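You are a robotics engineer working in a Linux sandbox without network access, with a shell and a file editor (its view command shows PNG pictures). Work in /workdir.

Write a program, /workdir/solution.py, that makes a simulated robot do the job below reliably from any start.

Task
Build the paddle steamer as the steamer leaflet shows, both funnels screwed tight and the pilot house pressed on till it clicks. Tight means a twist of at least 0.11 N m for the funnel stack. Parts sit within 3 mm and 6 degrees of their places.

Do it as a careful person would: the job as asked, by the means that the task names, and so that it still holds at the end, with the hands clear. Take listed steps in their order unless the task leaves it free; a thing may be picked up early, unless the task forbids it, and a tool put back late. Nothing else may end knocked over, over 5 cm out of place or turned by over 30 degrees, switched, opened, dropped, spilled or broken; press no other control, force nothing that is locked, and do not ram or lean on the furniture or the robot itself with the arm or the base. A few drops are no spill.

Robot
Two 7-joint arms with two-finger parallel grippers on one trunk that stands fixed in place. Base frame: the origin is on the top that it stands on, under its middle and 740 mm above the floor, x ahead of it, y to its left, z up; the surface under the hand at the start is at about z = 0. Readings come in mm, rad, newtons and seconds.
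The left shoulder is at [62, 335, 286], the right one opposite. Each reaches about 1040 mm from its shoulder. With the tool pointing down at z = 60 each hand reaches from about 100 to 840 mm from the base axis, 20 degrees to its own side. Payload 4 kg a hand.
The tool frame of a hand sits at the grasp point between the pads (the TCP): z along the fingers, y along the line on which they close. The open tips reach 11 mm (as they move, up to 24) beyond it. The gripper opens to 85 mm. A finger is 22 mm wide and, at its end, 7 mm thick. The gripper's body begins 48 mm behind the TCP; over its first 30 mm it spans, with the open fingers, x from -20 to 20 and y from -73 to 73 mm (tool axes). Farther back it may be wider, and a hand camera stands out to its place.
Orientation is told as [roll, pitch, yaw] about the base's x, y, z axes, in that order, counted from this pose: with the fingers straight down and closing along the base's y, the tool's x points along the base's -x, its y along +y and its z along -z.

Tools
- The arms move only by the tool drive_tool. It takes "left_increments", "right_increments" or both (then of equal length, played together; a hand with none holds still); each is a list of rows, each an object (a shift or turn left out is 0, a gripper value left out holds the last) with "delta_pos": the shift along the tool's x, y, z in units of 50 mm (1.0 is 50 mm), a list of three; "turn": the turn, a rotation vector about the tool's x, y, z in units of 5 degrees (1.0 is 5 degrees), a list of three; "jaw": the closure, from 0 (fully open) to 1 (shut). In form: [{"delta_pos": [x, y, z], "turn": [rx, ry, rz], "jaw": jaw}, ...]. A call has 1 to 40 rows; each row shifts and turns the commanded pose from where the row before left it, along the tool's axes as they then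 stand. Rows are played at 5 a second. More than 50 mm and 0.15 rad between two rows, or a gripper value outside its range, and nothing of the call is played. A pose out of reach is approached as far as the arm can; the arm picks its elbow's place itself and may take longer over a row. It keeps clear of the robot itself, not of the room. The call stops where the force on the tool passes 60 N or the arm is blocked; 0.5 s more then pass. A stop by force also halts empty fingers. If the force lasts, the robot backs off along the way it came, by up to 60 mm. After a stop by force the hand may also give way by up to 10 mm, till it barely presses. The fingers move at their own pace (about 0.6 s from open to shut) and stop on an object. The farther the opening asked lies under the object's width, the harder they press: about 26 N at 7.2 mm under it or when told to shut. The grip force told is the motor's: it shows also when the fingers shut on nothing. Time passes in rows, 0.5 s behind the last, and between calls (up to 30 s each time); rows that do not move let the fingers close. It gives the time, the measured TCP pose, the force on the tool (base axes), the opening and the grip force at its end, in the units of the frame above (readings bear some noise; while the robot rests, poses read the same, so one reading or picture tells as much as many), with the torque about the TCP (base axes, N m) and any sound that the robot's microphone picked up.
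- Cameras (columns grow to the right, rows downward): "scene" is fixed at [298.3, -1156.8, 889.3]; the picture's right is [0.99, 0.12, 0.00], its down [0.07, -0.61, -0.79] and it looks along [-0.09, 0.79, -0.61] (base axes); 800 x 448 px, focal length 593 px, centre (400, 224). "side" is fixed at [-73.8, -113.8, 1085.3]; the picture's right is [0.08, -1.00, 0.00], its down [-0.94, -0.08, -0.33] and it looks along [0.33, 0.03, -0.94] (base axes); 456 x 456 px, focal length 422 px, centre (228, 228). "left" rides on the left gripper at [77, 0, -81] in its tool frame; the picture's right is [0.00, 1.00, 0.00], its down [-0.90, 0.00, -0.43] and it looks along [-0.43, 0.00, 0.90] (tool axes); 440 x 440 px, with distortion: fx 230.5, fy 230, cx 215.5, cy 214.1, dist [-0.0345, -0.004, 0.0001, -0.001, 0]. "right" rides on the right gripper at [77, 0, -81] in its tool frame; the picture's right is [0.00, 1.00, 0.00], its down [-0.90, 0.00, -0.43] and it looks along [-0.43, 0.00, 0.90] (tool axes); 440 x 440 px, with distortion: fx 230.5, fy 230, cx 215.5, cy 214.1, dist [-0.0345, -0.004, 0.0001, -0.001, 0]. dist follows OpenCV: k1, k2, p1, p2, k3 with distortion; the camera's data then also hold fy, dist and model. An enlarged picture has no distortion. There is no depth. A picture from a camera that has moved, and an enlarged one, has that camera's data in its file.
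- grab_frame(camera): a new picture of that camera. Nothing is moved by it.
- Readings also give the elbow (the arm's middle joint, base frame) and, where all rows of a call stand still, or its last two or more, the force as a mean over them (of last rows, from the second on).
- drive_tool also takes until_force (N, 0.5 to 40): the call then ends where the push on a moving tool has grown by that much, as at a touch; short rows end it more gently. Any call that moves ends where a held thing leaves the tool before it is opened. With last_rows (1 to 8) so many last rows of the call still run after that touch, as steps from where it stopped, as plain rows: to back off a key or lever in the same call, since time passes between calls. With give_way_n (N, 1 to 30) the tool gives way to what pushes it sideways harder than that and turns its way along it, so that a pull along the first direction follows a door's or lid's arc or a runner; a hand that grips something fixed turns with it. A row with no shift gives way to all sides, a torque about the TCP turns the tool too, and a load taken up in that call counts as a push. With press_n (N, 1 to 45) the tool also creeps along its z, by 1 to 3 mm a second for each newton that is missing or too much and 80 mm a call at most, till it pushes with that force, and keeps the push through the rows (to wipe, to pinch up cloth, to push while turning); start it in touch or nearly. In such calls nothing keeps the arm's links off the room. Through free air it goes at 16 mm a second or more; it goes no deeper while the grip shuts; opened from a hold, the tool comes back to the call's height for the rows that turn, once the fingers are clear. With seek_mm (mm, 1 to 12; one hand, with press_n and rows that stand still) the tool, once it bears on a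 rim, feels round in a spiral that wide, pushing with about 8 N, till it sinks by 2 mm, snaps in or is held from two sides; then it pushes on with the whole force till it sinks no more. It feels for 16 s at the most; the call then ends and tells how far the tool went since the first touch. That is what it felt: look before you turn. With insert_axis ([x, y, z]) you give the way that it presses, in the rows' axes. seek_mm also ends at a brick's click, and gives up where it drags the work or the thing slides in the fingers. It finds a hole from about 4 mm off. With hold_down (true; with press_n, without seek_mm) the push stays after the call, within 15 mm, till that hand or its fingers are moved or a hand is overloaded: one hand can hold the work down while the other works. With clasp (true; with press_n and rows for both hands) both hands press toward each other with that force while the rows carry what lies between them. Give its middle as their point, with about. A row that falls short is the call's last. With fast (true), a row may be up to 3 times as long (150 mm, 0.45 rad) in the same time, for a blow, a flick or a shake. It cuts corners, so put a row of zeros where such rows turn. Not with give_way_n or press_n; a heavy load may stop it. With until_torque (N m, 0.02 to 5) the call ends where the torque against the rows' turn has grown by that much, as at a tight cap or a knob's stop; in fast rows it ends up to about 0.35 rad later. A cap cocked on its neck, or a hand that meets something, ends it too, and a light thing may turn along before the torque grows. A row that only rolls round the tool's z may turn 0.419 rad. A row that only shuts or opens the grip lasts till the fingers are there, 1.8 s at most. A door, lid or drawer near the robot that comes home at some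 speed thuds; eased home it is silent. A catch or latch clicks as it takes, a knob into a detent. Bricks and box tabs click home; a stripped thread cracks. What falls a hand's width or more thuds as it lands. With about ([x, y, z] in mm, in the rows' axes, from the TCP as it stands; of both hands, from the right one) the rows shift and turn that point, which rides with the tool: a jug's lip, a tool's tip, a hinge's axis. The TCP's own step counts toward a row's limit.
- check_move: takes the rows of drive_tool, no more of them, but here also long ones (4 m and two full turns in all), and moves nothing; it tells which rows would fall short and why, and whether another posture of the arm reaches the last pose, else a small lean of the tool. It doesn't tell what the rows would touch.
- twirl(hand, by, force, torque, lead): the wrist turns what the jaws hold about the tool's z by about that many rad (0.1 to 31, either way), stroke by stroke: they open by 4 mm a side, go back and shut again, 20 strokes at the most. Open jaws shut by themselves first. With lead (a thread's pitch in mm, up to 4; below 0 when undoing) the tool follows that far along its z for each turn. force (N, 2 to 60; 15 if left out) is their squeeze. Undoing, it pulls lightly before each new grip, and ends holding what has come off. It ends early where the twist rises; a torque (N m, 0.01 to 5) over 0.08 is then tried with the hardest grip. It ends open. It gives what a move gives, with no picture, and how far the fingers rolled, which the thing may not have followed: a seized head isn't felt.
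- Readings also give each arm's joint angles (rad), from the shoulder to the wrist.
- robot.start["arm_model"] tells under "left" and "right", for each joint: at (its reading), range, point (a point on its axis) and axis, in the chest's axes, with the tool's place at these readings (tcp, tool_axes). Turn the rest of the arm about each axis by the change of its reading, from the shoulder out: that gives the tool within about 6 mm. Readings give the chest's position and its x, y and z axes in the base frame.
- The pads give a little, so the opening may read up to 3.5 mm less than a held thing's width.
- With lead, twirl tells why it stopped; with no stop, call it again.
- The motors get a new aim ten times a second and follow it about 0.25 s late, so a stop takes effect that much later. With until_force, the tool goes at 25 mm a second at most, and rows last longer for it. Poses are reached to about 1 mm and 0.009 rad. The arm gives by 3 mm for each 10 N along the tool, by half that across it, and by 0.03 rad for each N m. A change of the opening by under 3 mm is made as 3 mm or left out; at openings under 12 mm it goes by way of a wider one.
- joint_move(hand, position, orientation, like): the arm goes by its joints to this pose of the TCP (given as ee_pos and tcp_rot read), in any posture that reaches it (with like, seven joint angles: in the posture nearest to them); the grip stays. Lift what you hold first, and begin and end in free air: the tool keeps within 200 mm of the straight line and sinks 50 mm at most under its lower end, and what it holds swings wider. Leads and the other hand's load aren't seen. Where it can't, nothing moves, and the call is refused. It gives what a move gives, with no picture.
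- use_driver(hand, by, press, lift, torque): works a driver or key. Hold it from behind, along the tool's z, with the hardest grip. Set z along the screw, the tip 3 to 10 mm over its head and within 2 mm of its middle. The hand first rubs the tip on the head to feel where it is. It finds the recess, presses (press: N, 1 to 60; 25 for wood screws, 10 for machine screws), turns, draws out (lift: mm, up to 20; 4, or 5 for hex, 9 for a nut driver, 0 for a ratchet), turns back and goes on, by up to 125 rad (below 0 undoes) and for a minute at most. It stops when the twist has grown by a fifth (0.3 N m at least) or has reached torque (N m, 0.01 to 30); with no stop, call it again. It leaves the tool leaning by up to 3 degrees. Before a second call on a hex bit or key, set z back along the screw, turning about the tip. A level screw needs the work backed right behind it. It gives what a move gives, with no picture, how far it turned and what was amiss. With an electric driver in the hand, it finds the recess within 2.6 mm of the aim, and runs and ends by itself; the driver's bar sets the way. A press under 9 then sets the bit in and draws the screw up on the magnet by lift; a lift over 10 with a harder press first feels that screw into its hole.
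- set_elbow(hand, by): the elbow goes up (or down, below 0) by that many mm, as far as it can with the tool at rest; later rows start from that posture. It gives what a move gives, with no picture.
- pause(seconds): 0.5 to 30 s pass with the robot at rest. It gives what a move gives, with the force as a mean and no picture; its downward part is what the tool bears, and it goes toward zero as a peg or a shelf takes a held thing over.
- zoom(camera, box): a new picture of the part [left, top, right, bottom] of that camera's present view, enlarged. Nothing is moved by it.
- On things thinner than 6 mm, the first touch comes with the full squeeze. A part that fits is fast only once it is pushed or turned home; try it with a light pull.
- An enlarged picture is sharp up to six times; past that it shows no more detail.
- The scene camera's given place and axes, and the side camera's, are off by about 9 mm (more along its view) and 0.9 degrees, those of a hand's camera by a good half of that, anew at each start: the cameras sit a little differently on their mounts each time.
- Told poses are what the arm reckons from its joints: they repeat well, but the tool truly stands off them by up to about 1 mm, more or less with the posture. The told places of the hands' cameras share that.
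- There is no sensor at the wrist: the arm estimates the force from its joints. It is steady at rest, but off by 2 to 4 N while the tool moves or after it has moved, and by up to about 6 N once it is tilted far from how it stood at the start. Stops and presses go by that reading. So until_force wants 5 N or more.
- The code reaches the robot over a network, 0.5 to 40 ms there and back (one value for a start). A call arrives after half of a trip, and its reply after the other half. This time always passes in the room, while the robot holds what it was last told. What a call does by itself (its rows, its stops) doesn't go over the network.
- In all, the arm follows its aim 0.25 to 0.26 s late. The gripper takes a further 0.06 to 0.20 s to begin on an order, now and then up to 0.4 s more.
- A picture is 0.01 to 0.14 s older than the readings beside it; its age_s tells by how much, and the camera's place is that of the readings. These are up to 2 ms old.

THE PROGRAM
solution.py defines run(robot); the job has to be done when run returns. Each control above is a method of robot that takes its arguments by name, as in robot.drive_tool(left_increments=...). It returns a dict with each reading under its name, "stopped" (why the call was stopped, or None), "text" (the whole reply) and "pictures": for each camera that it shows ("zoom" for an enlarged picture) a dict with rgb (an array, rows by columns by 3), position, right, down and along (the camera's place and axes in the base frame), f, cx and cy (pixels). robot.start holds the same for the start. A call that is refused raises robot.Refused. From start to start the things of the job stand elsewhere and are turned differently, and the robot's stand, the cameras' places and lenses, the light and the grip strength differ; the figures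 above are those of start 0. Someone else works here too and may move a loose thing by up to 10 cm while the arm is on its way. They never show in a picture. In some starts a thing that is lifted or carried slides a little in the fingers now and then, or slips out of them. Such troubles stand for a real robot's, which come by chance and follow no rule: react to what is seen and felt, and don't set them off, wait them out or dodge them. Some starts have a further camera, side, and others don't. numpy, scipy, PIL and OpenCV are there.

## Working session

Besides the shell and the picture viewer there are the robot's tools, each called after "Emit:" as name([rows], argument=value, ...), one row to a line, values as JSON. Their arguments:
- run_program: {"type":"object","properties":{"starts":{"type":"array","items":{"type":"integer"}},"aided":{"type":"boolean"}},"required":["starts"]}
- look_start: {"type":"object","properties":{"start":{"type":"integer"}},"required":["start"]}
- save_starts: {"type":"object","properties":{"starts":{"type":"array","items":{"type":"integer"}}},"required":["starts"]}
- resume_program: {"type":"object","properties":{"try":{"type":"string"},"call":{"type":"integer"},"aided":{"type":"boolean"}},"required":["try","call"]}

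Start 0 reads:
t: 0.0
left_ee_pos: [538.5, 71.2, 294.3]
left_tcp_rot: [0.0, 0.0, 0.0]
left_force: [0.0, 0.0, 0.0]
left_moment: [0.0, 0.0, 0.0]
left_finger_gap: 85.1
left_finger_force: 0.1
left_joint angles: [0.291, 0.618, -0.407, 1.086, 0.232, 1.482, 2.492]
left_elbow: [293.2, 265.7, 629.9]
right_ee_pos: [466.0, -393.9, 247.9]
right_tcp_rot: [0.0, 0.002, 0.0]
right_force: [0.0, 0.0, 0.0]
right_moment: [0.0, 0.0, 0.0]
right_finger_gap: 85.1
right_finger_force: 0.1
right_joint angles: [0.71, 0.579, 1.372, 1.724, -0.583, 1.335, -2.363]
right_elbow: [245.1, -183.9, 635.1]
chest position: [-0.1, -0.0, 285.9]
chest axes: [[1.0, -0.0002, 0.0], [0.0002, 1.0, 0.0], [0.0, 0.0, 1.0]]
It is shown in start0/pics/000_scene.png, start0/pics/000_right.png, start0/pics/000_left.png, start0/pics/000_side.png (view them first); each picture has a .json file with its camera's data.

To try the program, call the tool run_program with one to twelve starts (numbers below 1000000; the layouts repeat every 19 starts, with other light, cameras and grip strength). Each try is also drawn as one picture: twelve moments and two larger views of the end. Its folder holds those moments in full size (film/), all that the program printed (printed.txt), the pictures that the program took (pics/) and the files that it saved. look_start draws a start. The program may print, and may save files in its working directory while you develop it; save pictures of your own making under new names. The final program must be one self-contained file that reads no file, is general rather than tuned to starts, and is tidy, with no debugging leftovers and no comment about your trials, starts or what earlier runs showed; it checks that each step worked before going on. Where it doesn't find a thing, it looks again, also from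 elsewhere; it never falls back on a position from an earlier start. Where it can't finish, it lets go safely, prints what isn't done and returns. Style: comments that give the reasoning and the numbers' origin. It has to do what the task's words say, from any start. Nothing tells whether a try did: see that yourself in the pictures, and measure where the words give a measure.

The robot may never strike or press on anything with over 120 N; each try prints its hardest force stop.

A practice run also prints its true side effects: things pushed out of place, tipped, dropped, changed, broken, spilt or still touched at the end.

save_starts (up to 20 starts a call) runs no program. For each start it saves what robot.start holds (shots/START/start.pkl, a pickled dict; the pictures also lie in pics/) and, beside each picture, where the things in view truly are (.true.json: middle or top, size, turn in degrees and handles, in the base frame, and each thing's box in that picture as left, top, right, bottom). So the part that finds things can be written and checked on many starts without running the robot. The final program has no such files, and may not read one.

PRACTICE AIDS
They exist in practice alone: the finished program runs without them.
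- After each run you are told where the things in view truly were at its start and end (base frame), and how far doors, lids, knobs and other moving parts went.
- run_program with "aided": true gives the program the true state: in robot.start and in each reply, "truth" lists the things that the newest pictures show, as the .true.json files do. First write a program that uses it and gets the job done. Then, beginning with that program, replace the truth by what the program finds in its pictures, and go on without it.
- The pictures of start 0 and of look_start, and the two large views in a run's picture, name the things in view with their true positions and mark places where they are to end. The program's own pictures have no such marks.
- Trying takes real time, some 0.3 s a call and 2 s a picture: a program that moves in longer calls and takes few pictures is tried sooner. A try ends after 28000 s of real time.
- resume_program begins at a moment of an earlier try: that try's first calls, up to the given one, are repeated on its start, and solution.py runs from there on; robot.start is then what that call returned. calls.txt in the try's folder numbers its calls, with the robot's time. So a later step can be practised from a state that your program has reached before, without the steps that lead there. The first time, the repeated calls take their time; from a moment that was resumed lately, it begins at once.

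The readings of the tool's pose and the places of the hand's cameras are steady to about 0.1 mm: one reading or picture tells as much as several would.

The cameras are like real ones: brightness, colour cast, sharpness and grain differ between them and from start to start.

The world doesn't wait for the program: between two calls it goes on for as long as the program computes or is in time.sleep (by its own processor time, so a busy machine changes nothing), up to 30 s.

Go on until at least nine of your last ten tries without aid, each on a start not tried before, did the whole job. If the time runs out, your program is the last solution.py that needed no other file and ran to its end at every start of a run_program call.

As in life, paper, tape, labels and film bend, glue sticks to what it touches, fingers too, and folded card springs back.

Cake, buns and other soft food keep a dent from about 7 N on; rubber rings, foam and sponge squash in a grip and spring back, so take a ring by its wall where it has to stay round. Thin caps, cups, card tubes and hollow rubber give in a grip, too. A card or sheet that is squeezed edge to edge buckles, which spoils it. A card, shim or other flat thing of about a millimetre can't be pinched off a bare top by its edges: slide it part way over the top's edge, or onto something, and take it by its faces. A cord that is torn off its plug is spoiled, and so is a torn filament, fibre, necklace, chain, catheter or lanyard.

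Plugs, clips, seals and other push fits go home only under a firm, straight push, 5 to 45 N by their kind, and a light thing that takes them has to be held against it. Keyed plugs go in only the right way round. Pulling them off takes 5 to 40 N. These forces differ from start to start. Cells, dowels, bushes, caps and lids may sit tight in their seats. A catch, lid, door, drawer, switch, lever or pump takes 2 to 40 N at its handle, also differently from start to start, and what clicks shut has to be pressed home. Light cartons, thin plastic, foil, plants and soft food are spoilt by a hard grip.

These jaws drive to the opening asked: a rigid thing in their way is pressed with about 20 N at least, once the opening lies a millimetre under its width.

```bash
cd /workdir; ls -laR . | head -60; cat start0/pics/*.json; nproc; free -g; python3 -c "import cv2, scipy, numpy, PIL, sys; print(sys.version, cv2.__version__, scipy.__version__, numpy.__version__)"; pip list 2>/dev/null
```

```text
.:
total 16
drwxr-xr-x  4 agent agent 4096 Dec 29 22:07 .
drwxr-xr-x 22 root  root  4096 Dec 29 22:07 ..
drwxr-xr-x  2 agent agent 4096 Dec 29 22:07 pics
drwxr-xr-x  3 agent agent 4096 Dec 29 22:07 start0

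./pics:
total 8
drwxr-xr-x 2 agent agent 4096 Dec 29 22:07 .
drwxr-xr-x 4 agent agent 4096 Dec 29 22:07 ..

./start0:
total 12
drwxr-xr-x 3 agent agent 4096 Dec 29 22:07 .
drwxr-xr-x 4 agent agent 4096 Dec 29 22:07 ..
drwxr-xr-x 2 agent agent 4096 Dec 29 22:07 pics

./start0/pics:
total 1304
drwxr-xr-x 2 agent agent   4096 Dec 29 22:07 .
drwxr-xr-x 3 agent agent   4096 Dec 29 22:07 ..
-rw-r--r-- 1 agent agent    269 Jan  1  1970 000_left.json
-rw-r--r-- 1 agent agent 260330 Jan  1  1970 000_left.png
-rw-r--r-- 1 agent agent    260 Jan  1  1970 000_right.json
-rw-r--r-- 1 agent agent 284622 Jan  1  1970 000_right.png
-rw-r--r-- 1 agent agent    195 Jan  1  1970 000_scene.json
-rw-r--r-- 1 agent agent 435779 Jan  1  1970 000_scene.png
-rw-r--r-- 1 agent agent    197 Jan  1  1970 000_side.json
-rw-r--r-- 1 agent agent 320482 Jan  1  1970 000_side.png
{"position": [461.8, 72.8, 376.2], "right": [0.0015, 1.0, -0.001], "down": [0.9024, -0.001, 0.4308], "along": [0.4308, -0.0015, -0.9024], "f": 230.5, "cx": 215.5, "cy": 214.1, "fy": 230.0, "dist": [-0.0345, -0.004, 0.0001, -0.001, 0], "model": "radial", "age_s": 0.018}{"position": [388.8, -394.4, 329.4], "right": [-0.0, 1.0, -0.0], "down": [0.9033, 0.0, 0.4291], "along": [0.4291, 0.0, -0.9033], "f": 230.5, "cx": 215.5, "cy": 214.1, "fy": 230.0, "dist": [-0.0345, -0.004, 0.0001, -0.001, 0], "model": "radial", "age_s": 0.033}{"position": [298.3, -1156.8, 889.3], "right": [0.9932, 0.1168, 0.0], "down": [0.0713, -0.6063, -0.792], "along": [-0.0925, 0.7866, -0.6105], "f": 593.3, "cx": 400.0, "cy": 224.0, "age_s": 0.022}{"position": [-73.8, -113.8, 1085.3], "right": [0.0805, -0.9968, 0.0], "down": [-0.9406, -0.0759, -0.3309], "along": [0.3299, 0.0266, -0.9437], "f": 422.2, "cx": 228.0, "cy": 228.0, "age_s": 0.045}2
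               total        used        free      shared  buff/cache   available
Mem:               3           0           3           0           0           3
Swap:              0           0           0
3.13.15 (main, Aug  5 2026, 12:25:43) [GCC 15.3.0] 4.12.0 1.16.1 2.3.5
```

View /workdir/start0/pics/000_scene.png

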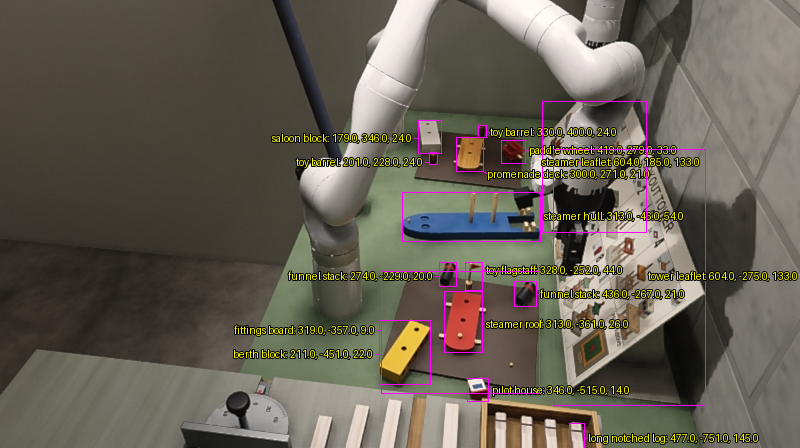

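View /workdir/start0/pics/000_right.png

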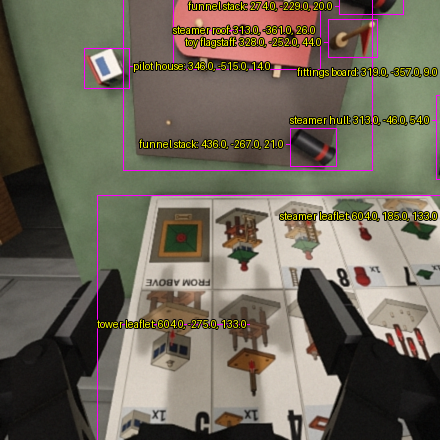

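View /workdir/start0/pics/000_left.png

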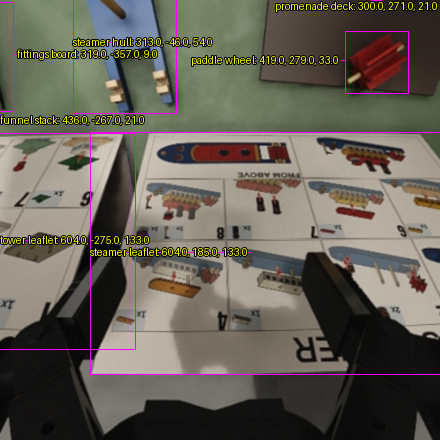

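View /workdir/start0/pics/000_side.png

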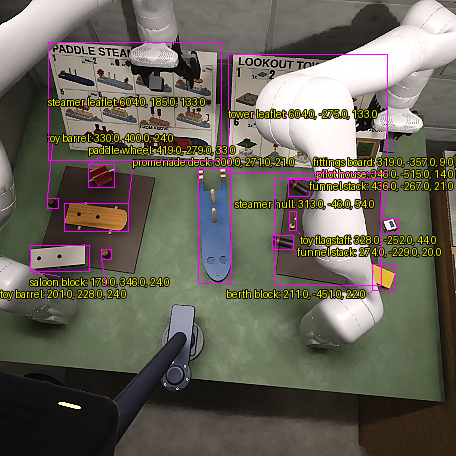

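Emit:
save_starts(starts=[0,1,2,3,4,5,6,7,8,9,10,11,12,13,14,15,16,17,18])

```text
shots/0: start.pkl, pics/000_scene.true.json, pics/000_right.true.json, pics/000_left.true.json, pics/000_side.true.json
shots/1: start.pkl, pics/000_scene.true.json, pics/000_right.true.json, pics/000_left.true.json, pics/000_side.true.json
shots/2: start.pkl, pics/000_scene.true.json, pics/000_right.true.json, pics/000_left.true.json, pics/000_side.true.json
shots/3: start.pkl, pics/000_scene.true.json, pics/000_right.true.json, pics/000_left.true.json, pics/000_side.true.json
shots/4: start.pkl, pics/000_scene.true.json, pics/000_right.true.json, pics/000_left.true.json, pics/000_side.true.json
shots/5: start.pkl, pics/000_scene.true.json, pics/000_right.true.json, pics/000_left.true.json, pics/000_side.true.json
shots/6: start.pkl, pics/000_scene.true.json, pics/000_right.true.json, pics/000_left.true.json, pics/000_side.true.json
shots/7: start.pkl, pics/000_scene.true.json, pics/000_right.true.json, pics/000_left.true.json, pics/000_side.true.json
shots/8: start.pkl, pics/000_scene.true.json, pics/000_right.true.json, pics/000_left.true.json, pics/000_side.true.json
shots/9: start.pkl, pics/000_scene.true.json, pics/000_right.true.json, pics/000_left.true.json, pics/000_side.true.json
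shots/10: start.pkl, pics/000_scene.true.json, pics/000_right.true.json, pics/000_left.true.json, pics/000_side.true.json
shots/11: start.pkl, pics/000_scene.true.json, pics/000_right.true.json, pics/000_left.true.json, pics/000_side.true.json
shots/12: start.pkl, pics/000_scene.true.json, pics/000_right.true.json, pics/000_left.true.json, pics/000_side.true.json
shots/13: start.pkl, pics/000_scene.true.json, pics/000_right.true.json, pics/000_left.true.json, pics/000_side.true.json
shots/14: start.pkl, pics/000_scene.true.json, pics/000_right.true.json, pics/000_left.true.json, pics/000_side.true.json
shots/15: start.pkl, pics/000_scene.true.json, pics/000_right.true.json, pics/000_left.true.json, pics/000_side.true.json
shots/16: start.pkl, pics/000_scene.true.json, pics/000_right.true.json, pics/000_left.true.json, pics/000_side.true.json
shots/17: start.pkl, pics/000_scene.true.json, pics/000_right.true.json, pics/000_left.true.json, pics/000_side.true.json
shots/18: start.pkl, pics/000_scene.true.json, pics/000_right.true.json, pics/000_left.true.json, pics/000_side.true.json
```

```bash
cd /workdir; ls -la shots/0 shots/0/pics shots/1/pics; cat shots/0/pics/000_scene.true.json; echo; python3 -c "
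import pickle
d=pickle.load(open('shots/0/start.pkl','rb'))
for k,v in d.items():
    if k=='pictures':
        for c,p in v.items(): print(c,{a:(b if a!='rgb' else b.shape) for a,b in p.items()})
    else: print(k,':',v)
"
```

```text
shots/0:
total 2812
drwxr-xr-x  3 agent agent    4096 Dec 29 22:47 .
drwxr-xr-x 21 agent agent    4096 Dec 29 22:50 ..
drwxr-xr-x  2 agent agent    4096 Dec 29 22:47 pics
-rw-r--r--  1 agent agent 2865797 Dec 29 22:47 start.pkl

shots/0/pics:
total 1296
drwxr-xr-x 2 agent agent   4096 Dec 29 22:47 .
drwxr-xr-x 3 agent agent   4096 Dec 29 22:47 ..
-rw-r--r-- 1 agent agent    269 Jan  1  1970 000_left.json
-rw-r--r-- 1 agent agent 257134 Jan  1  1970 000_left.png
-rw-r--r-- 1 agent agent   2476 Jan  1  1970 000_left.true.json
-rw-r--r-- 1 agent agent    260 Jan  1  1970 000_right.json
-rw-r--r-- 1 agent agent 279157 Jan  1  1970 000_right.png
-rw-r--r-- 1 agent agent   2534 Jan  1  1970 000_right.true.json
-rw-r--r-- 1 agent agent    195 Jan  1  1970 000_scene.json
-rw-r--r-- 1 agent agent 431328 Jan  1  1970 000_scene.png
-rw-r--r-- 1 agent agent   2747 Jan  1  1970 000_scene.true.json
-rw-r--r-- 1 agent agent    197 Jan  1  1970 000_side.json
-rw-r--r-- 1 agent agent 310318 Jan  1  1970 000_side.png
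-rw-r--r-- 1 agent agent   2680 Jan  1  1970 000_side.true.json

shots/1/pics:
total 1400
drwxr-xr-x 2 agent agent   4096 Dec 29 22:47 .
drwxr-xr-x 3 agent agent   4096 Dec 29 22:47 ..
-rw-r--r-- 1 agent agent    265 Jan  1  1970 000_left.json
-rw-r--r-- 1 agent agent 245165 Jan  1  1970 000_left.png
-rw-r--r-- 1 agent agent   2589 Jan  1  1970 000_left.true.json
-rw-r--r-- 1 agent agent    269 Jan  1  1970 000_right.json
-rw-r--r-- 1 agent agent 297763 Jan  1  1970 000_right.png
-rw-r--r-- 1 agent agent   2447 Jan  1  1970 000_right.true.json
-rw-r--r-- 1 agent agent    198 Jan  1  1970 000_scene.json
-rw-r--r-- 1 agent agent 551624 Jan  1  1970 000_scene.png
-rw-r--r-- 1 agent agent   2742 Jan  1  1970 000_scene.true.json
-rw-r--r-- 1 agent agent    196 Jan  1  1970 000_side.json
-rw-r--r-- 1 agent agent 292453 Jan  1  1970 000_side.png
-rw-r--r-- 1 agent agent   2714 Jan  1  1970 000_side.true.json
{"time_s": 0.0, "things": [{"name": "steamer hull", "centre": [313.0, -46.0, 54.0], "size": [320.0, 76.0, 108.0], "yaw": -171.0, "tilt": 0, "foot_top_z": [0.0, 108.0], "box": [402, 192, 540, 241]}, {"name": "saloon block", "centre": [179.0, 346.0, 24.0], "size": [140.0, 52.0, 30.0], "yaw": -79.0, "tilt": 0, "foot_top_z": [9.0, 39.0], "box": [418, 120, 441, 153]}, {"name": "promenade deck", "centre": [300.0, 271.0, 21.0], "size": [165.0, 60.0, 8.0], "yaw": -93.0, "tilt": 0, "foot_top_z": [17.0, 25.0], "box": [456, 137, 483, 171]}, {"name": "berth block", "centre": [211.0, -451.0, 22.0], "size": [124.0, 42.0, 26.0], "yaw": -110.0, "tilt": 0, "foot_top_z": [9.0, 35.0], "box": [379, 320, 430, 384]}, {"name": "steamer roof", "centre": [313.0, -361.0, 26.0], "size": [150.0, 56.0, 17.0], "yaw": -95.0, "tilt": 0, "foot_top_z": [17.0, 34.0], "box": [444, 291, 482, 352]}, {"name": "paddle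 wheel", "centre": [419.0, 279.0, 33.0], "size": [48.0, 76.0, 48.0], "yaw": 34.0, "tilt": 0, "foot_top_z": [9.0, 57.0], "box": [501, 140, 525, 163]}, {"name": "toy barrel", "centre": [330.0, 400.0, 24.0], "size": [22.0, 22.0, 30.0], "yaw": -171.0, "tilt": 0, "foot_top_z": [9.0, 39.0], "box": [478, 125, 486, 137]}, {"name": "toy barrel", "centre": [201.0, 228.0, 24.0], "size": [22.0, 22.0, 30.0], "yaw": -26.0, "tilt": 0, "foot_top_z": [9.0, 39.0], "box": [429, 152, 437, 164]}, {"name": "toy flagstaff", "centre": [328.0, -252.0, 44.0], "size": [31.0, 14.0, 70.0], "yaw": -172.0, "tilt": 0, "foot_top_z": [9.0, 79.0], "box": [465, 262, 482, 290]}, {"name": "funnel stack", "centre": [274.0, -229.0, 20.0], "size": [26.0, 26.0, 53.0], "yaw": 165.0, "tilt": 91, "foot_top_z": [4.0, 36.0], "box": [439, 262, 456, 286]}, {"name": "funnel stack", "centre": [436.0, -267.0, 21.0], "size": [26.0, 26.0, 53.0], "yaw": 160.0, "tilt": 87, "foot_top_z": [2.0, 39.0], "box": [514, 281, 536, 306]}, {"name": "pilot house", "centre": [346.0, -515.0, 14.0], "size": [30.0, 30.0, 30.0], "yaw": -161.0, "tilt": 86, "foot_top_z": [-2.0, 30.0], "box": [467, 378, 488, 401]}, {"name": "tower leaflet", "centre": [604.0, -275.0, 133.0], "size": [420.0, 193.0, 265.0], "yaw": -90.0, "tilt": 0, "foot_top_z": [0.0, 265.0], "box": [553, 149, 705, 405]}, {"name": "steamer leaflet", "centre": [604.0, 185.0, 133.0], "size": [420.0, 193.0, 265.0], "yaw": -90.0, "tilt": 0, "foot_top_z": [0.0, 265.0], "box": [542, 101, 646, 232]}, {"name": "fittings board", "centre": [319.0, -357.0, 9.0], "size": [260.0, 280.0, 17.0], "yaw": -95.0, "tilt": 0, "foot_top_z": [0.0, 17.0], "box": [381, 271, 539, 393]}, {"name": "long notched log", "centre": [477.0, -751.0, 145.0], "size": [190.0, 14.0, 20.0], "yaw": -90.0, "tilt": 0, "foot_top_z":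 [135.0, 155.0], "box": [569, 423, 584, 448]}]}
stopped : None
text : t: 0.0
left_ee_pos: [538.5, 71.2, 294.3]
left_tcp_rot: [0.0, 0.0, 0.0]
left_force: [0.0, 0.0, 0.0]
left_moment: [0.0, 0.0, 0.0]
left_finger_gap: 85.1
left_finger_force: 0.1
left_joint angles: [0.291, 0.618, -0.407, 1.086, 0.232, 1.482, 2.492]
left_elbow: [293.2, 265.7, 629.9]
right_ee_pos: [466.0, -393.9, 247.9]
right_tcp_rot: [0.0, 0.002, 0.0]
right_force: [0.0, 0.0, 0.0]
right_moment: [0.0, 0.0, 0.0]
right_finger_gap: 85.1
right_finger_force: 0.1
right_joint angles: [0.71, 0.579, 1.372, 1.724, -0.583, 1.335, -2.363]
right_elbow: [245.1, -183.9, 635.1]
chest position: [-0.1, -0.0, 285.9]
chest axes: [[1.0, -0.0002, 0.0], [0.0002, 1.0, 0.0], [0.0, 0.0, 1.0]]
t : 0.0
left_ee_pos : [538.5, 71.2, 294.3]
left_tcp_rot : [0.0, 0.0, 0.0]
left_force : [0.0, 0.0, 0.0]
left_moment : [0.0, 0.0, 0.0]
left_finger_gap : 85.1
left_finger_force : 0.1
left_joint angles : [0.291, 0.618, -0.407, 1.086, 0.232, 1.482, 2.492]
left_elbow : [293.2, 265.7, 629.9]
right_ee_pos : [466.0, -393.9, 247.9]
right_tcp_rot : [0.0, 0.002, 0.0]
right_force : [0.0, 0.0, 0.0]
right_moment : [0.0, 0.0, 0.0]
right_finger_gap : 85.1
right_finger_force : 0.1
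right_joint angles : [0.71, 0.579, 1.372, 1.724, -0.583, 1.335, -2.363]
right_elbow : [245.1, -183.9, 635.1]
chest position : [-0.1, -0.0, 285.9]
chest axes : [[1.0, -0.0002, 0.0], [0.0002, 1.0, 0.0], [0.0, 0.0, 1.0]]
scene {'position': array([  298.3, -1156.8,   889.3]), 'right': array([0.9932, 0.1168, 0.    ]), 'down': array([ 0.0713, -0.6063, -0.792 ]), 'along': array([-0.0925,  0.7866, -0.6105]), 'f': 593.3, 'cx': 400.0, 'cy': 224.0, 'age_s': 0.022, 'rgb': (448, 800, 3)}
right {'position': array([ 388.8, -394.4,  329.4]), 'right': array([-0.,  1., -0.]), 'down': array([0.9033, 0.    , 0.4291]), 'along': array([ 0.4291,  0.    , -0.9033]), 'f': 230.5, 'cx': 215.5, 'cy': 214.1, 'fy': 230.0, 'dist': array([-0.0345, -0.004 ,  0.0001, -0.001 ,  0.    ]), 'model': 'radial', 'age_s': 0.033, 'rgb': (440, 440, 3)}
left {'position': array([461.8,  72.8, 376.2]), 'right': array([ 0.0015,  1.    , -0.001 ]), 'down': array([ 0.9024, -0.001 ,  0.4308]), 'along': array([ 0.4308, -0.0015, -0.9024]), 'f': 230.5, 'cx': 215.5, 'cy': 214.1, 'fy': 230.0, 'dist': array([-0.0345, -0.004 ,  0.0001, -0.001 ,  0.    ]), 'model': 'radial', 'age_s': 0.018, 'rgb': (440, 440, 3)}
side {'position': array([ -73.8, -113.8, 1085.3]), 'right': array([ 0.0805, -0.9968,  0.    ]), 'down': array([-0.9406, -0.0759, -0.3309]), 'along': array([ 0.3299,  0.0266, -0.9437]), 'f': 422.2, 'cx': 228.0, 'cy': 228.0, 'age_s': 0.045, 'rgb': (456, 456, 3)}
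arm_model : {'left': {'at': [0.29095, 0.61697, -0.40719, 1.08507, 0.23213, 1.48109, 2.49181], 'range': [[-3.05433, 3.05433], [-2.19911, 2.19911], [-3.05433, 3.05433], [0.03491, 2.53073], [-3.05433, 3.05433], [-2.04204, 2.04204], [-3.05433, 3.05433]], 'point': [[60.0, 330.0, -128.3], [61.5, 335.1, 0.0], [180.0, 306.3, 171.6], [292.9, 266.4, 344.7], [454.5, 135.7, 327.6], [538.4, 71.7, 318.1], [538.4, 71.5, 150.7]], 'axis': [[0.0, 0.0, -1.0], [0.2869, 0.958, 0.0], [0.5543, -0.166, 0.8156], [0.5728, 0.787, -0.2291], [0.7928, -0.603, -0.0891], [0.6054, 0.7959, 0.0], [0.0004, -0.0004, -1.0]], 'slides': [False, False, False, False, False, False, False], 'tcp': [538.4, 71.4, 8.6], 'tool_axes': [[-1.0, 0.0005, -0.0004], [0.0005, 1.0, -0.0004], [0.0004, -0.0004, -1.0]]}, 'right': {'at': [0.71105, 0.57858, 1.37165, 1.72351, -0.58346, 1.3357, -2.36387], 'range': [[-3.05433, 3.05433], [-2.19911, 2.19911], [-3.05433, 3.05433], [0.03491, 2.53073], [-3.05433, 3.05433], [-2.04204, 2.04204], [-3.05433, 3.05433]], 'point': [[60.0, -330.0, -128.3], [63.5, -334.1, 0.0], [154.8, -263.8, 176.2], [245.2, -184.4, 348.9], [392.8, -322.1, 296.6], [466.3, -394.2, 271.8], [466.2, -393.9, 104.4]], 'axis': [[0.0, 0.0, 1.0], [-0.6526, 0.7577, 0.0], [-0.4144, -0.3568, -0.8372], [0.4928, 0.6855, -0.536], [-0.6932, 0.6816, 0.2343], [0.701, 0.7131, -0.0005], [0.0014, -0.0006, 1.0]], 'slides': [False, False, False, False, False, False, False], 'tcp': [466.0, -393.8, -37.7], 'tool_axes': [[-1.0, -0.0009, 0.0014], [-0.0009, 1.0, 0.0006], [-0.0014, 0.0006, -1.0]]}}
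```

```bash
cd /workdir; mkdir -p dev v; cat > dev/list.py <<'E'
import json,glob,pickle
for s in range(19):
    d=pickle.load(open(f'shots/{s}/start.pkl','rb'))
    print('==',s,list(d['pictures']),d['left_ee_pos'],d['right_ee_pos'],d['chest position'],d['pictures']['scene']['position'])
    t=json.load(open(f'shots/{s}/pics/000_scene.true.json'))['things']
    for x in t:
        print('   ',x['name'],x['centre'],x['size'],x['yaw'],x['tilt'],x['foot_top_z'])
E
python3 dev/list.py | cut -c1-150 | head -200
```

```text
== 0 ['scene', 'right', 'left', 'side'] [538.5, 71.2, 294.3] [466.0, -393.9, 247.9] [-0.1, -0.0, 285.9] [  298.3 -1156.8   889.3]
    steamer hull [313.0, -46.0, 54.0] [320.0, 76.0, 108.0] -171.0 0 [0.0, 108.0]
    saloon block [179.0, 346.0, 24.0] [140.0, 52.0, 30.0] -79.0 0 [9.0, 39.0]
    promenade deck [300.0, 271.0, 21.0] [165.0, 60.0, 8.0] -93.0 0 [17.0, 25.0]
    berth block [211.0, -451.0, 22.0] [124.0, 42.0, 26.0] -110.0 0 [9.0, 35.0]
    steamer roof [313.0, -361.0, 26.0] [150.0, 56.0, 17.0] -95.0 0 [17.0, 34.0]
    paddle wheel [419.0, 279.0, 33.0] [48.0, 76.0, 48.0] 34.0 0 [9.0, 57.0]
    toy barrel [330.0, 400.0, 24.0] [22.0, 22.0, 30.0] -171.0 0 [9.0, 39.0]
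    toy barrel [201.0, 228.0, 24.0] [22.0, 22.0, 30.0] -26.0 0 [9.0, 39.0]
    toy flagstaff [328.0, -252.0, 44.0] [31.0, 14.0, 70.0] -172.0 0 [9.0, 79.0]
    funnel stack [274.0, -229.0, 20.0] [26.0, 26.0, 53.0] 165.0 91 [4.0, 36.0]
    funnel stack [436.0, -267.0, 21.0] [26.0, 26.0, 53.0] 160.0 87 [2.0, 39.0]
    pilot house [346.0, -515.0, 14.0] [30.0, 30.0, 30.0] -161.0 86 [-2.0, 30.0]
    tower leaflet [604.0, -275.0, 133.0] [420.0, 193.0, 265.0] -90.0 0 [0.0, 265.0]
    steamer leaflet [604.0, 185.0, 133.0] [420.0, 193.0, 265.0] -90.0 0 [0.0, 265.0]
    fittings board [319.0, -357.0, 9.0] [260.0, 280.0, 17.0] -95.0 0 [0.0, 17.0]
    long notched log [477.0, -751.0, 145.0] [190.0, 14.0, 20.0] -90.0 0 [135.0, 155.0]
== 1 ['scene', 'right', 'left', 'side'] [452.0, 85.7, 302.9] [529.9, -286.1, 257.3] [-0.1, -0.0, 285.8] [-287.4 -659.2 1190.5]
    steamer hull [267.0, 79.0, 54.0] [320.0, 76.0, 108.0] -157.0 0 [0.0, 108.0]
    saloon block [211.0, 309.0, 24.0] [140.0, 52.0, 30.0] -164.0 0 [9.0, 39.0]
    promenade deck [336.0, 375.0, 21.0] [165.0, 60.0, 8.0] -89.0 0 [17.0, 25.0]
    berth block [175.0, -340.0, 20.0] [124.0, 42.0, 26.0] -98.0 17 [0.0, 39.0]
    steamer roof [324.0, -290.0, 26.0] [150.0, 56.0, 17.0] -94.0 0 [17.0, 34.0]
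    paddle wheel [384.0, 605.0, 24.0] [48.0, 76.0, 48.0] -106.0 135 [-10.0, 58.0]
    toy barrel [416.0, 403.0, 24.0] [22.0, 22.0, 30.0] 167.0 0 [9.0, 39.0]
    toy barrel [436.0, 354.0, 24.0] [22.0, 22.0, 30.0] 99.0 0 [9.0, 39.0]
    toy flagstaff [375.0, -163.0, 44.0] [31.0, 14.0, 70.0] -7.0 0 [9.0, 79.0]
    funnel stack [246.0, -399.0, 20.0] [26.0, 26.0, 53.0] 154.0 91 [4.0, 35.0]
    funnel stack [250.0, -187.0, 21.0] [26.0, 26.0, 53.0] -158.0 87 [2.0, 39.0]
    pilot house [369.0, -404.0, 24.0] [30.0, 30.0, 30.0] 13.0 0 [9.0, 39.0]
    tower leaflet [604.0, -175.0, 133.0] [420.0, 193.0, 265.0] -90.0 0 [0.0, 265.0]
    fittings board [329.0, -286.0, 9.0] [260.0, 280.0, 17.0] -94.0 0 [0.0, 17.0]
    steamer leaflet [600.0, 309.0, 133.0] [420.0, 193.0, 265.0] -91.0 0 [0.0, 265.0]
    long notched log [477.0, -650.0, 145.0] [190.0, 14.0, 20.0] -90.0 0 [135.0, 155.0]
== 2 ['scene', 'right', 'left', 'side'] [440.2, 318.3, 267.2] [450.3, -91.4, 282.5] [-0.1, 0.2, 285.8] [-111.9 -386.6  918.3]
    steamer hull [266.0, 126.0, 54.0] [320.0, 76.0, 108.0] 30.0 0 [0.0, 108.0]
    saloon block [180.0, 443.0, 24.0] [140.0, 52.0, 30.0] -36.0 0 [9.0, 39.0]
    promenade deck [315.0, 426.0, 21.0] [165.0, 60.0, 8.0] -90.0 0 [17.0, 25.0]
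    berth block [191.0, -100.0, 22.0] [124.0, 42.0, 26.0] 131.0 0 [9.0, 35.0]
    steamer roof [223.0, -223.0, 23.0] [150.0, 56.0, 17.0] -5.0 5 [8.0, 38.0]
    paddle wheel [424.0, 550.0, 33.0] [48.0, 76.0, 48.0] 46.0 0 [9.0, 57.0]
    toy barrel [385.0, 437.0, 24.0] [22.0, 22.0, 30.0] -95.0 0 [9.0, 39.0]
    toy barrel [294.0, 541.0, 24.0] [22.0, 22.0, 30.0] 129.0 0 [9.0, 39.0]
    toy flagstaff [279.0, -67.0, 44.0] [31.0, 14.0, 70.0] 41.0 0 [9.0, 79.0]
    funnel stack [422.0, -151.0, 21.0] [26.0, 26.0, 53.0] 161.0 87 [2.0, 39.0]
    funnel stack [330.0, -305.0, 21.0] [26.0, 26.0, 53.0] 134.0 87 [3.0, 38.0]
    pilot house [362.0, -189.0, 24.0] [30.0, 30.0, 30.0] -71.0 0 [9.0, 39.0]
    steamer leaflet [584.0, 386.0, 133.0] [420.0, 193.0, 265.0] -90.0 0 [0.0, 265.0]
    tower leaflet [604.0, -75.0, 133.0] [420.0, 193.0, 265.0] -90.0 0 [0.0, 265.0]
    deck board [320.0, 429.0, 9.0] [260.0, 280.0, 17.0] -90.0 0 [0.0, 17.0]
    fittings board [299.0, -184.0, 9.0] [260.0, 280.0, 17.0] -90.0 0 [0.0, 17.0]
== 3 ['scene', 'right', 'left', 'side'] [543.4, -9.3, 306.6] [427.5, -413.3, 308.0] [0.0, -0.1, 285.6] [ 330.7 -787.9  756.1]
    steamer hull [265.0, -18.0, 54.0] [320.0, 76.0, 108.0] -121.0 0 [0.0, 108.0]
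    saloon block [195.0, 363.0, 24.0] [140.0, 52.0, 30.0] 60.0 0 [9.0, 39.0]
    promenade deck [309.0, 300.0, 21.0] [165.0, 60.0, 8.0] -85.0 0 [17.0, 25.0]
    berth block [180.0, -443.0, 22.0] [124.0, 42.0, 26.0] -149.0 0 [9.0, 35.0]
    steamer roof [380.0, -333.0, 18.0] [150.0, 56.0, 17.0] -94.0 0 [9.0, 26.0]
    paddle wheel [427.0, 344.0, 33.0] [48.0, 76.0, 48.0] 40.0 0 [9.0, 57.0]
    toy barrel [409.0, 232.0, 24.0] [22.0, 22.0, 30.0] 147.0 0 [9.0, 39.0]
    toy barrel [361.0, 338.0, 24.0] [22.0, 22.0, 30.0] -174.0 0 [9.0, 39.0]
    toy flagstaff [229.0, -357.0, 44.0] [31.0, 14.0, 70.0] 26.0 0 [9.0, 79.0]
    funnel stack [202.0, -262.0, 20.0] [26.0, 26.0, 53.0] 162.0 90 [5.0, 35.0]
    funnel stack [459.0, -431.0, 19.0] [26.0, 26.0, 53.0] -42.0 103 [-2.0, 39.0]
    pilot house [276.0, -264.0, 24.0] [30.0, 30.0, 30.0] -56.0 0 [9.0, 39.0]
    steamer leaflet [595.0, 199.0, 133.0] [420.0, 193.0, 265.0] -92.0 0 [0.0, 265.0]
    tower leaflet [604.0, -275.0, 133.0] [420.0, 193.0, 265.0] -90.0 0 [0.0, 265.0]
    fittings board [312.0, -373.0, 9.0] [260.0, 280.0, 17.0] -89.0 0 [0.0, 17.0]
    long notched log [407.0, -750.0, 145.0] [190.0, 14.0, 20.0] -91.0 0 [135.0, 155.0]
== 4 ['scene', 'right', 'left', 'side'] [552.9, 448.0, 257.3] [448.4, -101.7, 250.2] [0.0, -0.0, 285.7] [-150.2 -295.7  982.9]
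    steamer hull [308.0, 94.0, 54.0] [320.0, 76.0, 108.0] 29.0 0 [0.0, 108.0]
    saloon block [178.0, 441.0, 24.0] [140.0, 52.0, 30.0] 6.0 0 [9.0, 39.0]
    promenade deck [296.0, 468.0, 21.0] [165.0, 60.0, 8.0] -86.0 0 [17.0, 25.0]
    berth block [265.0, -173.0, 22.0] [124.0, 42.0, 26.0] 93.0 0 [9.0, 35.0]
    steamer roof [450.0, -273.0, 22.0] [150.0, 56.0, 17.0] 98.0 10 [6.0, 38.0]
    paddle wheel [390.0, 556.0, 33.0] [48.0, 76.0, 48.0] -86.0 0 [9.0, 57.0]
    toy barrel [269.0, 350.0, 24.0] [22.0, 22.0, 30.0] -5.0 0 [9.0, 39.0]
    toy barrel [177.0, 354.0, 24.0] [22.0, 22.0, 30.0] -72.0 0 [9.0, 39.0]
    toy flagstaff [332.0, -353.0, 35.0] [31.0, 14.0, 70.0] -5.0 0 [0.0, 70.0]
    funnel stack [105.0, -91.0, 12.0] [26.0, 26.0, 53.0] -175.0 87 [-7.0, 30.0]
    funnel stack [253.0, -299.0, 21.0] [26.0, 26.0, 53.0] 165.0 88 [4.0, 37.0]
    pilot house [415.0, -87.0, 24.0] [30.0, 30.0, 30.0] -37.0 0 [9.0, 39.0]
    steamer leaflet [596.0, 329.0, 133.0] [420.0, 193.0, 265.0] -91.0 0 [0.0, 265.0]
    tower leaflet [604.0, -125.0, 133.0] [420.0, 193.0, 265.0] -90.0 0 [0.0, 265.0]
    fittings board [336.0, -194.0, 9.0] [260.0, 280.0, 17.0] -92.0 0 [0.0, 17.0]
    deck board [301.0, 470.0, 9.0] [260.0, 280.0, 17.0] -86.0 0 [0.0, 17.0]
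== 5 ['scene', 'right', 'left', 'side'] [441.2, 129.5, 300.5] [485.9, -243.7, 258.3] [-0.0, 0.0, 285.5] [-234.8 -846.9  942.6]
    steamer hull [274.0, 35.0, 54.0] [320.0, 76.0, 108.0] -158.0 0 [0.0, 108.0]
    saloon block [183.0, 325.0, 24.0] [140.0, 52.0, 30.0] 72.0 0 [9.0, 39.0]
    promenade deck [316.0, 372.0, 21.0] [165.0, 60.0, 8.0] -94.0 0 [17.0, 25.0]
    berth block [205.0, -252.0, 22.0] [124.0, 42.0, 26.0] 150.0 0 [9.0, 35.0]
    steamer roof [312.0, -259.0, 26.0] [150.0, 56.0, 17.0] -92.0 0 [17.0, 34.0]
    paddle wheel [422.0, 478.0, 33.0] [48.0, 76.0, 48.0] -136.0 0 [9.0, 57.0]
    toy barrel [331.0, 247.0, 24.0] [22.0, 22.0, 30.0] -85.0 0 [9.0, 39.0]
    toy barrel [491.0, 192.0, 11.0] [22.0, 22.0, 30.0] -88.0 90 [-4.0, 27.0]
    toy flagstaff [187.0, -158.0, 44.0] [31.0, 14.0, 70.0] -139.0 0 [9.0, 79.0]
    funnel stack [458.0, -155.0, 20.0] [26.0, 26.0, 53.0] 98.0 85 [4.0, 37.0]
    funnel stack [216.0, -350.0, 21.0] [26.0, 26.0, 53.0] 119.0 87 [2.0, 39.0]
    pilot house [331.0, -95.0, 14.0] [30.0, 30.0, 30.0] -171.0 86 [-2.0, 30.0]
    tower leaflet [604.0, -175.0, 133.0] [420.0, 193.0, 265.0] -90.0 0 [0.0, 265.0]
    fittings board [317.0, -255.0, 9.0] [260.0, 280.0, 17.0] -92.0 0 [0.0, 17.0]
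    steamer leaflet [604.0, 285.0, 133.0] [420.0, 193.0, 265.0] -90.0 0 [0.0, 265.0]
    deck board [321.0, 374.0, 9.0] [260.0, 280.0, 17.0] -94.0 0 [0.0, 17.0]
== 6 ['scene', 'right', 'left', 'side'] [427.5, 170.1, 251.5] [426.2, -172.2, 318.3] [0.1, 0.1, 285.9] [-605.7 -740.9  900. ]
    steamer hull [267.0, 60.0, 54.0] [320.0, 76.0, 108.0] 159.0 0 [0.0, 108.0]
    saloon block [188.0, 388.0, 24.0] [140.0, 52.0, 30.0] -60.0 8 [0.0, 47.0]
    promenade deck [324.0, 363.0, 21.0] [165.0, 60.0, 8.0] -96.0 0 [17.0, 25.0]
    berth block [179.0, -196.0, 22.0] [124.0, 42.0, 26.0] -142.0 8 [0.0, 43.0]
    steamer roof [411.0, -390.0, 18.0] [150.0, 56.0, 17.0] -179.0 0 [9.0, 26.0]
    paddle wheel [448.0, 479.0, 33.0] [48.0, 76.0, 48.0] -75.0 0 [9.0, 57.0]
    toy barrel [320.0, 490.0, 24.0] [22.0, 22.0, 30.0] 140.0 0 [9.0, 39.0]
    toy barrel [435.0, 238.0, 24.0] [22.0, 22.0, 30.0] 138.0 0 [9.0, 39.0]
    toy flagstaff [241.0, -406.0, 44.0] [31.0, 14.0, 70.0] 56.0 0 [9.0, 79.0]
    funnel stack [304.0, -397.0, 20.0] [26.0, 26.0, 53.0] 33.0 90 [5.0, 35.0]
    funnel stack [485.0, -130.0, 12.0] [26.0, 26.0, 53.0] 39.0 87 [-7.0, 31.0]
    pilot house [378.0, -257.0, 24.0] [30.0, 30.0, 30.0] -36.0 0 [9.0, 39.0]
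    steamer leaflet [604.0, 285.0, 133.0] [420.0, 193.0, 265.0] -90.0 0 [0.0, 265.0]
    tower leaflet [604.0, -175.0, 133.0] [420.0, 193.0, 265.0] -90.0 0 [0.0, 265.0]
    deck board [329.0, 365.0, 9.0] [260.0, 280.0, 17.0] -96.0 0 [0.0, 17.0]
    fittings board [330.0, -281.0, 9.0] [260.0, 280.0, 17.0] -85.0 0 [0.0, 17.0]
== 7 ['scene', 'right', 'left', 'side'] [477.6, 258.6, 251.2] [435.3, -148.4, 353.8] [-0.0, -0.1, 285.8] [ -40.5  198.8 1166.6]
    steamer hull [224.0, 123.0, 54.0] [320.0, 76.0, 108.0] 153.0 0 [0.0, 108.0]
    saloon block [154.0, 481.0, 24.0] [140.0, 52.0, 30.0] -132.0 0 [9.0, 39.0]
    promenade deck [263.0, 408.0, 21.0] [165.0, 60.0, 8.0] -92.0 0 [17.0, 25.0]
    berth block [125.0, -103.0, 22.0] [124.0, 42.0, 26.0] -138.0 8 [0.0, 43.0]
    steamer roof [373.0, -82.0, 18.0] [150.0, 56.0, 17.0] -113.0 0 [9.0, 26.0]
    paddle wheel [292.0, 645.0, 24.0] [48.0, 76.0, 48.0] 78.0 135 [-10.0, 58.0]
    toy barrel [172.0, 311.0, 24.0] [22.0, 22.0, 30.0] -13.0 0 [9.0, 39.0]
    toy barrel [320.0, 413.0, 24.0] [22.0, 22.0, 30.0] -18.0 0 [9.0, 39.0]
    toy flagstaff [258.0, -100.0, 44.0] [31.0, 14.0, 70.0] -177.0 0 [9.0, 79.0]
    funnel stack [287.0, -332.0, 19.0] [26.0, 26.0, 53.0] -41.0 103 [-2.0, 39.0]
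    funnel stack [192.0, -297.0, 21.0] [26.0, 26.0, 53.0] 135.0 87 [2.0, 39.0]
    pilot house [324.0, -204.0, 24.0] [30.0, 30.0, 30.0] 63.0 0 [9.0, 39.0]
    steamer leaflet [545.0, 357.0, 133.0] [420.0, 193.0, 265.0] -88.0 0 [0.0, 265.0]
    tower leaflet [554.0, -125.0, 133.0] [420.0, 193.0, 265.0] -90.0 0 [0.0, 265.0]
    deck board [268.0, 410.0, 9.0] [260.0, 280.0, 17.0] -92.0 0 [0.0, 17.0]
    fittings board [275.0, -197.0, 9.0] [260.0, 280.0, 17.0] -86.0 0 [0.0, 17.0]
== 8 ['scene', 'right', 'left', 'side'] [542.3, 37.1, 327.8] [423.2, -341.0, 285.0] [-0.1, 0.1, 285.7] [-519.1 -808.5  853. ]
    steamer hull [259.0, 10.0, 54.0] [320.0, 76.0, 108.0] -156.0 0 [0.0, 108.0]
    saloon block [180.0, 266.0, 23.0] [140.0, 52.0, 30.0] 106.0 10 [0.0, 46.0]
    promenade deck [324.0, 308.0, 21.0] [165.0, 60.0, 8.0] -91.0 0 [17.0, 25.0]
    berth block [296.0, -390.0, 22.0] [124.0, 42.0, 26.0] -2.0 0 [9.0, 35.0]
    steamer roof [349.0, -258.0, 24.0] [150.0, 56.0, 17.0] -67.0 5 [9.0, 40.0]
    paddle wheel [443.0, 450.0, 30.0] [48.0, 76.0, 48.0] -179.0 21 [-6.0, 67.0]
    toy barrel [288.0, 437.0, 24.0] [22.0, 22.0, 30.0] -29.0 0 [9.0, 39.0]
    toy barrel [425.0, 193.0, 24.0] [22.0, 22.0, 30.0] -54.0 0 [9.0, 39.0]
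    toy flagstaff [464.0, -305.0, 44.0] [31.0, 14.0, 70.0] 157.0 0 [9.0, 79.0]
    funnel stack [311.0, -458.0, 16.0] [26.0, 26.0, 53.0] 9.0 76 [-7.0, 39.0]
    funnel stack [185.0, -125.0, 12.0] [26.0, 26.0, 53.0] -89.0 87 [-7.0, 30.0]
    pilot house [433.0, -373.0, 24.0] [30.0, 30.0, 30.0] 13.0 0 [9.0, 39.0]
    tower leaflet [604.0, -225.0, 133.0] [420.0, 193.0, 265.0] -90.0 0 [0.0, 265.0]
    fittings board [319.0, -315.0, 9.0] [260.0, 280.0, 17.0] -88.0 0 [0.0, 17.0]
    steamer leaflet [590.0, 280.0, 133.0] [420.0, 193.0, 265.0] -92.0 0 [0.0, 265.0]
    long notched log [407.0, -700.0, 145.0] [190.0, 14.0, 20.0] -91.0 0 [135.0, 155.0]
== 9 ['scene', 'right', 'left', 'side'] [430.0, 332.6, 276.7] [372.5, -54.5, 327.6] [-0.0, -0.1, 285.7] [-395.7 -502.  1189.2]
    steamer hull [324.0, 147.0, 54.0] [320.0, 76.0, 108.0] -148.0 0 [0.0, 108.0]
    saloon block [177.0, 514.0, 24.0] [140.0, 52.0, 30.0] 17.0 0 [9.0, 39.0]
    promenade deck [313.0, 466.0, 21.0] [165.0, 60.0, 8.0] -82.0 0 [17.0, 25.0]
    berth block [186.0, -127.0, 22.0] [124.0, 42.0, 26.0] 2.0 0 [9.0, 35.0]
    steamer roof [308.0, -125.0, 26.0] [150.0, 56.0, 17.0] 104.0 0 [17.0, 34.0]
    paddle wheel [397.0, 540.0, 33.0] [48.0, 76.0, 48.0] 143.0 0 [9.0, 57.0]
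    toy barrel [200.0, 422.0, 24.0] [22.0, 22.0, 30.0] -40.0 0 [9.0, 39.0]
    toy barrel [371.0, 357.0, 24.0] [22.0, 22.0, 30.0] 48.0 0 [9.0, 39.0]
    toy flagstaff [254.0, 6.0, 5.0] [31.0, 14.0, 70.0] 168.0 95 [-7.0, 16.0]
    funnel stack [267.0, -352.0, 12.0] [26.0, 26.0, 53.0] 49.0 87 [-7.0, 30.0]
    funnel stack [385.0, -156.0, 21.0] [26.0, 26.0, 53.0] 179.0 87 [2.0, 39.0]
    pilot house [410.0, -331.0, 14.0] [30.0, 30.0, 30.0] -8.0 86 [-2.0, 30.0]
    steamer leaflet [604.0, 385.0, 133.0] [420.0, 193.0, 265.0] -90.0 0 [0.0, 265.0]
    deck board [317.0, 469.0, 9.0] [260.0, 280.0, 17.0] -82.0 0 [0.0, 17.0]
    tower leaflet [604.0, -75.0, 133.0] [420.0, 193.0, 265.0] -90.0 0 [0.0, 265.0]
    fittings board [325.0, -165.0, 9.0] [260.0, 280.0, 17.0] -90.0 0 [0.0, 17.0]
== 10 ['scene', 'right', 'left', 'side'] [415.8, 196.3, 326.9] [424.6, -176.6, 302.2] [-0.1, 0.0, 285.8] [ 290.5 -826.2  652.4]
    steamer hull [255.0, 72.0, 54.0] [320.0, 76.0, 108.0] 19.0 0 [0.0, 108.0]
    saloon block [214.0, 461.0, 24.0] [140.0, 52.0, 30.0] -44.0 0 [9.0, 39.0]
    promenade deck [331.0, 374.0, 21.0] [165.0, 60.0, 8.0] -94.0 0 [17.0, 25.0]
    berth block [216.0, -279.0, 22.0] [124.0, 42.0, 26.0] -89.0 0 [9.0, 35.0]
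    steamer roof [295.0, -398.0, 19.0] [150.0, 56.0, 17.0] -97.0 6 [2.0, 35.0]
    paddle wheel [452.0, 461.0, 33.0] [48.0, 76.0, 48.0] -170.0 0 [9.0, 57.0]
    toy barrel [247.0, 332.0, 24.0] [22.0, 22.0, 30.0] 68.0 0 [9.0, 39.0]
    toy barrel [386.0, 249.0, 24.0] [22.0, 22.0, 30.0] -23.0 0 [9.0, 39.0]
    toy flagstaff [491.0, -260.0, 17.0] [31.0, 14.0, 70.0] 100.0 67 [-8.0, 42.0]
    funnel stack [415.0, -41.0, 12.0] [26.0, 26.0, 53.0] 79.0 87 [-7.0, 30.0]
    funnel stack [213.0, -172.0, 21.0] [26.0, 26.0, 53.0] -11.0 87 [2.0, 39.0]
    pilot house [451.0, -208.0, 24.0] [30.0, 30.0, 30.0] -29.0 0 [9.0, 39.0]
    tower leaflet [604.0, -175.0, 133.0] [420.0, 193.0, 265.0] -90.0 0 [0.0, 265.0]
    steamer leaflet [604.0, 285.0, 133.0] [420.0, 193.0, 265.0] -90.0 0 [0.0, 265.0]
    fittings board [316.0, -278.0, 9.0] [260.0, 280.0, 17.0] -89.0 0 [0.0, 17.0]
    deck board [336.0, 376.0, 9.0] [260.0, 280.0, 17.0] -94.0 0 [0.0, 17.0]
== 11 ['scene', 'right', 'left', 'side'] [541.0, -51.6, 339.1] [477.3, -450.3, 315.8] [0.0, 0.1, 285.7] [-242.3 -563.9  834.9]
    steamer hull [244.0, -80.0, 54.0] [320.0, 76.0, 108.0] -23.0 0 [0.0, 108.0]
    saloon block [221.0, 138.0, 24.0] [140.0, 52.0, 30.0] -68.0 0 [9.0, 39.0]
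    promenade deck [329.0, 239.0, 21.0] [165.0, 60.0, 8.0] -85.0 0 [17.0, 25.0]
    berth block [180.0, -355.0, 22.0] [124.0, 42.0, 26.0] 78.0 0 [9.0, 35.0]
    steamer roof [295.0, -326.0, 26.0] [150.0, 56.0, 17.0] 95.0 0 [17.0, 34.0]
    paddle wheel [293.0, 444.0, 24.0] [48.0, 76.0, 48.0] -74.0 180 [0.0, 48.0]
    toy barrel [434.0, 215.0, 24.0] [22.0, 22.0, 30.0] 88.0 0 [9.0, 39.0]
    toy barrel [455.0, 271.0, 24.0] [22.0, 22.0, 30.0] -74.0 0 [9.0, 39.0]
    toy flagstaff [225.0, -243.0, 44.0] [31.0, 14.0, 70.0] 59.0 0 [9.0, 79.0]
    funnel stack [421.0, -382.0, 18.0] [26.0, 26.0, 53.0] -53.0 103 [-2.0, 39.0]
    funnel stack [254.0, -452.0, 21.0] [26.0, 26.0, 53.0] -155.0 88 [7.0, 35.0]
    pilot house [384.0, -477.0, 24.0] [30.0, 30.0, 30.0] 18.0 0 [9.0, 39.0]
```

```bash
cd /workdir; python3 -c "
from PIL import Image
for g in range(4):
    im=Image.new('RGB',(1600,1344))
    for i,s in enumerate(range(g*6,min(g*6+6,19))):
        im.paste(Image.open(f'shots/{s}/pics/000_scene.png'),((i%2)*800,(i//2)*448))
    im.save(f'v/scenes{g}.png')
"
```

```text
(no output)
```

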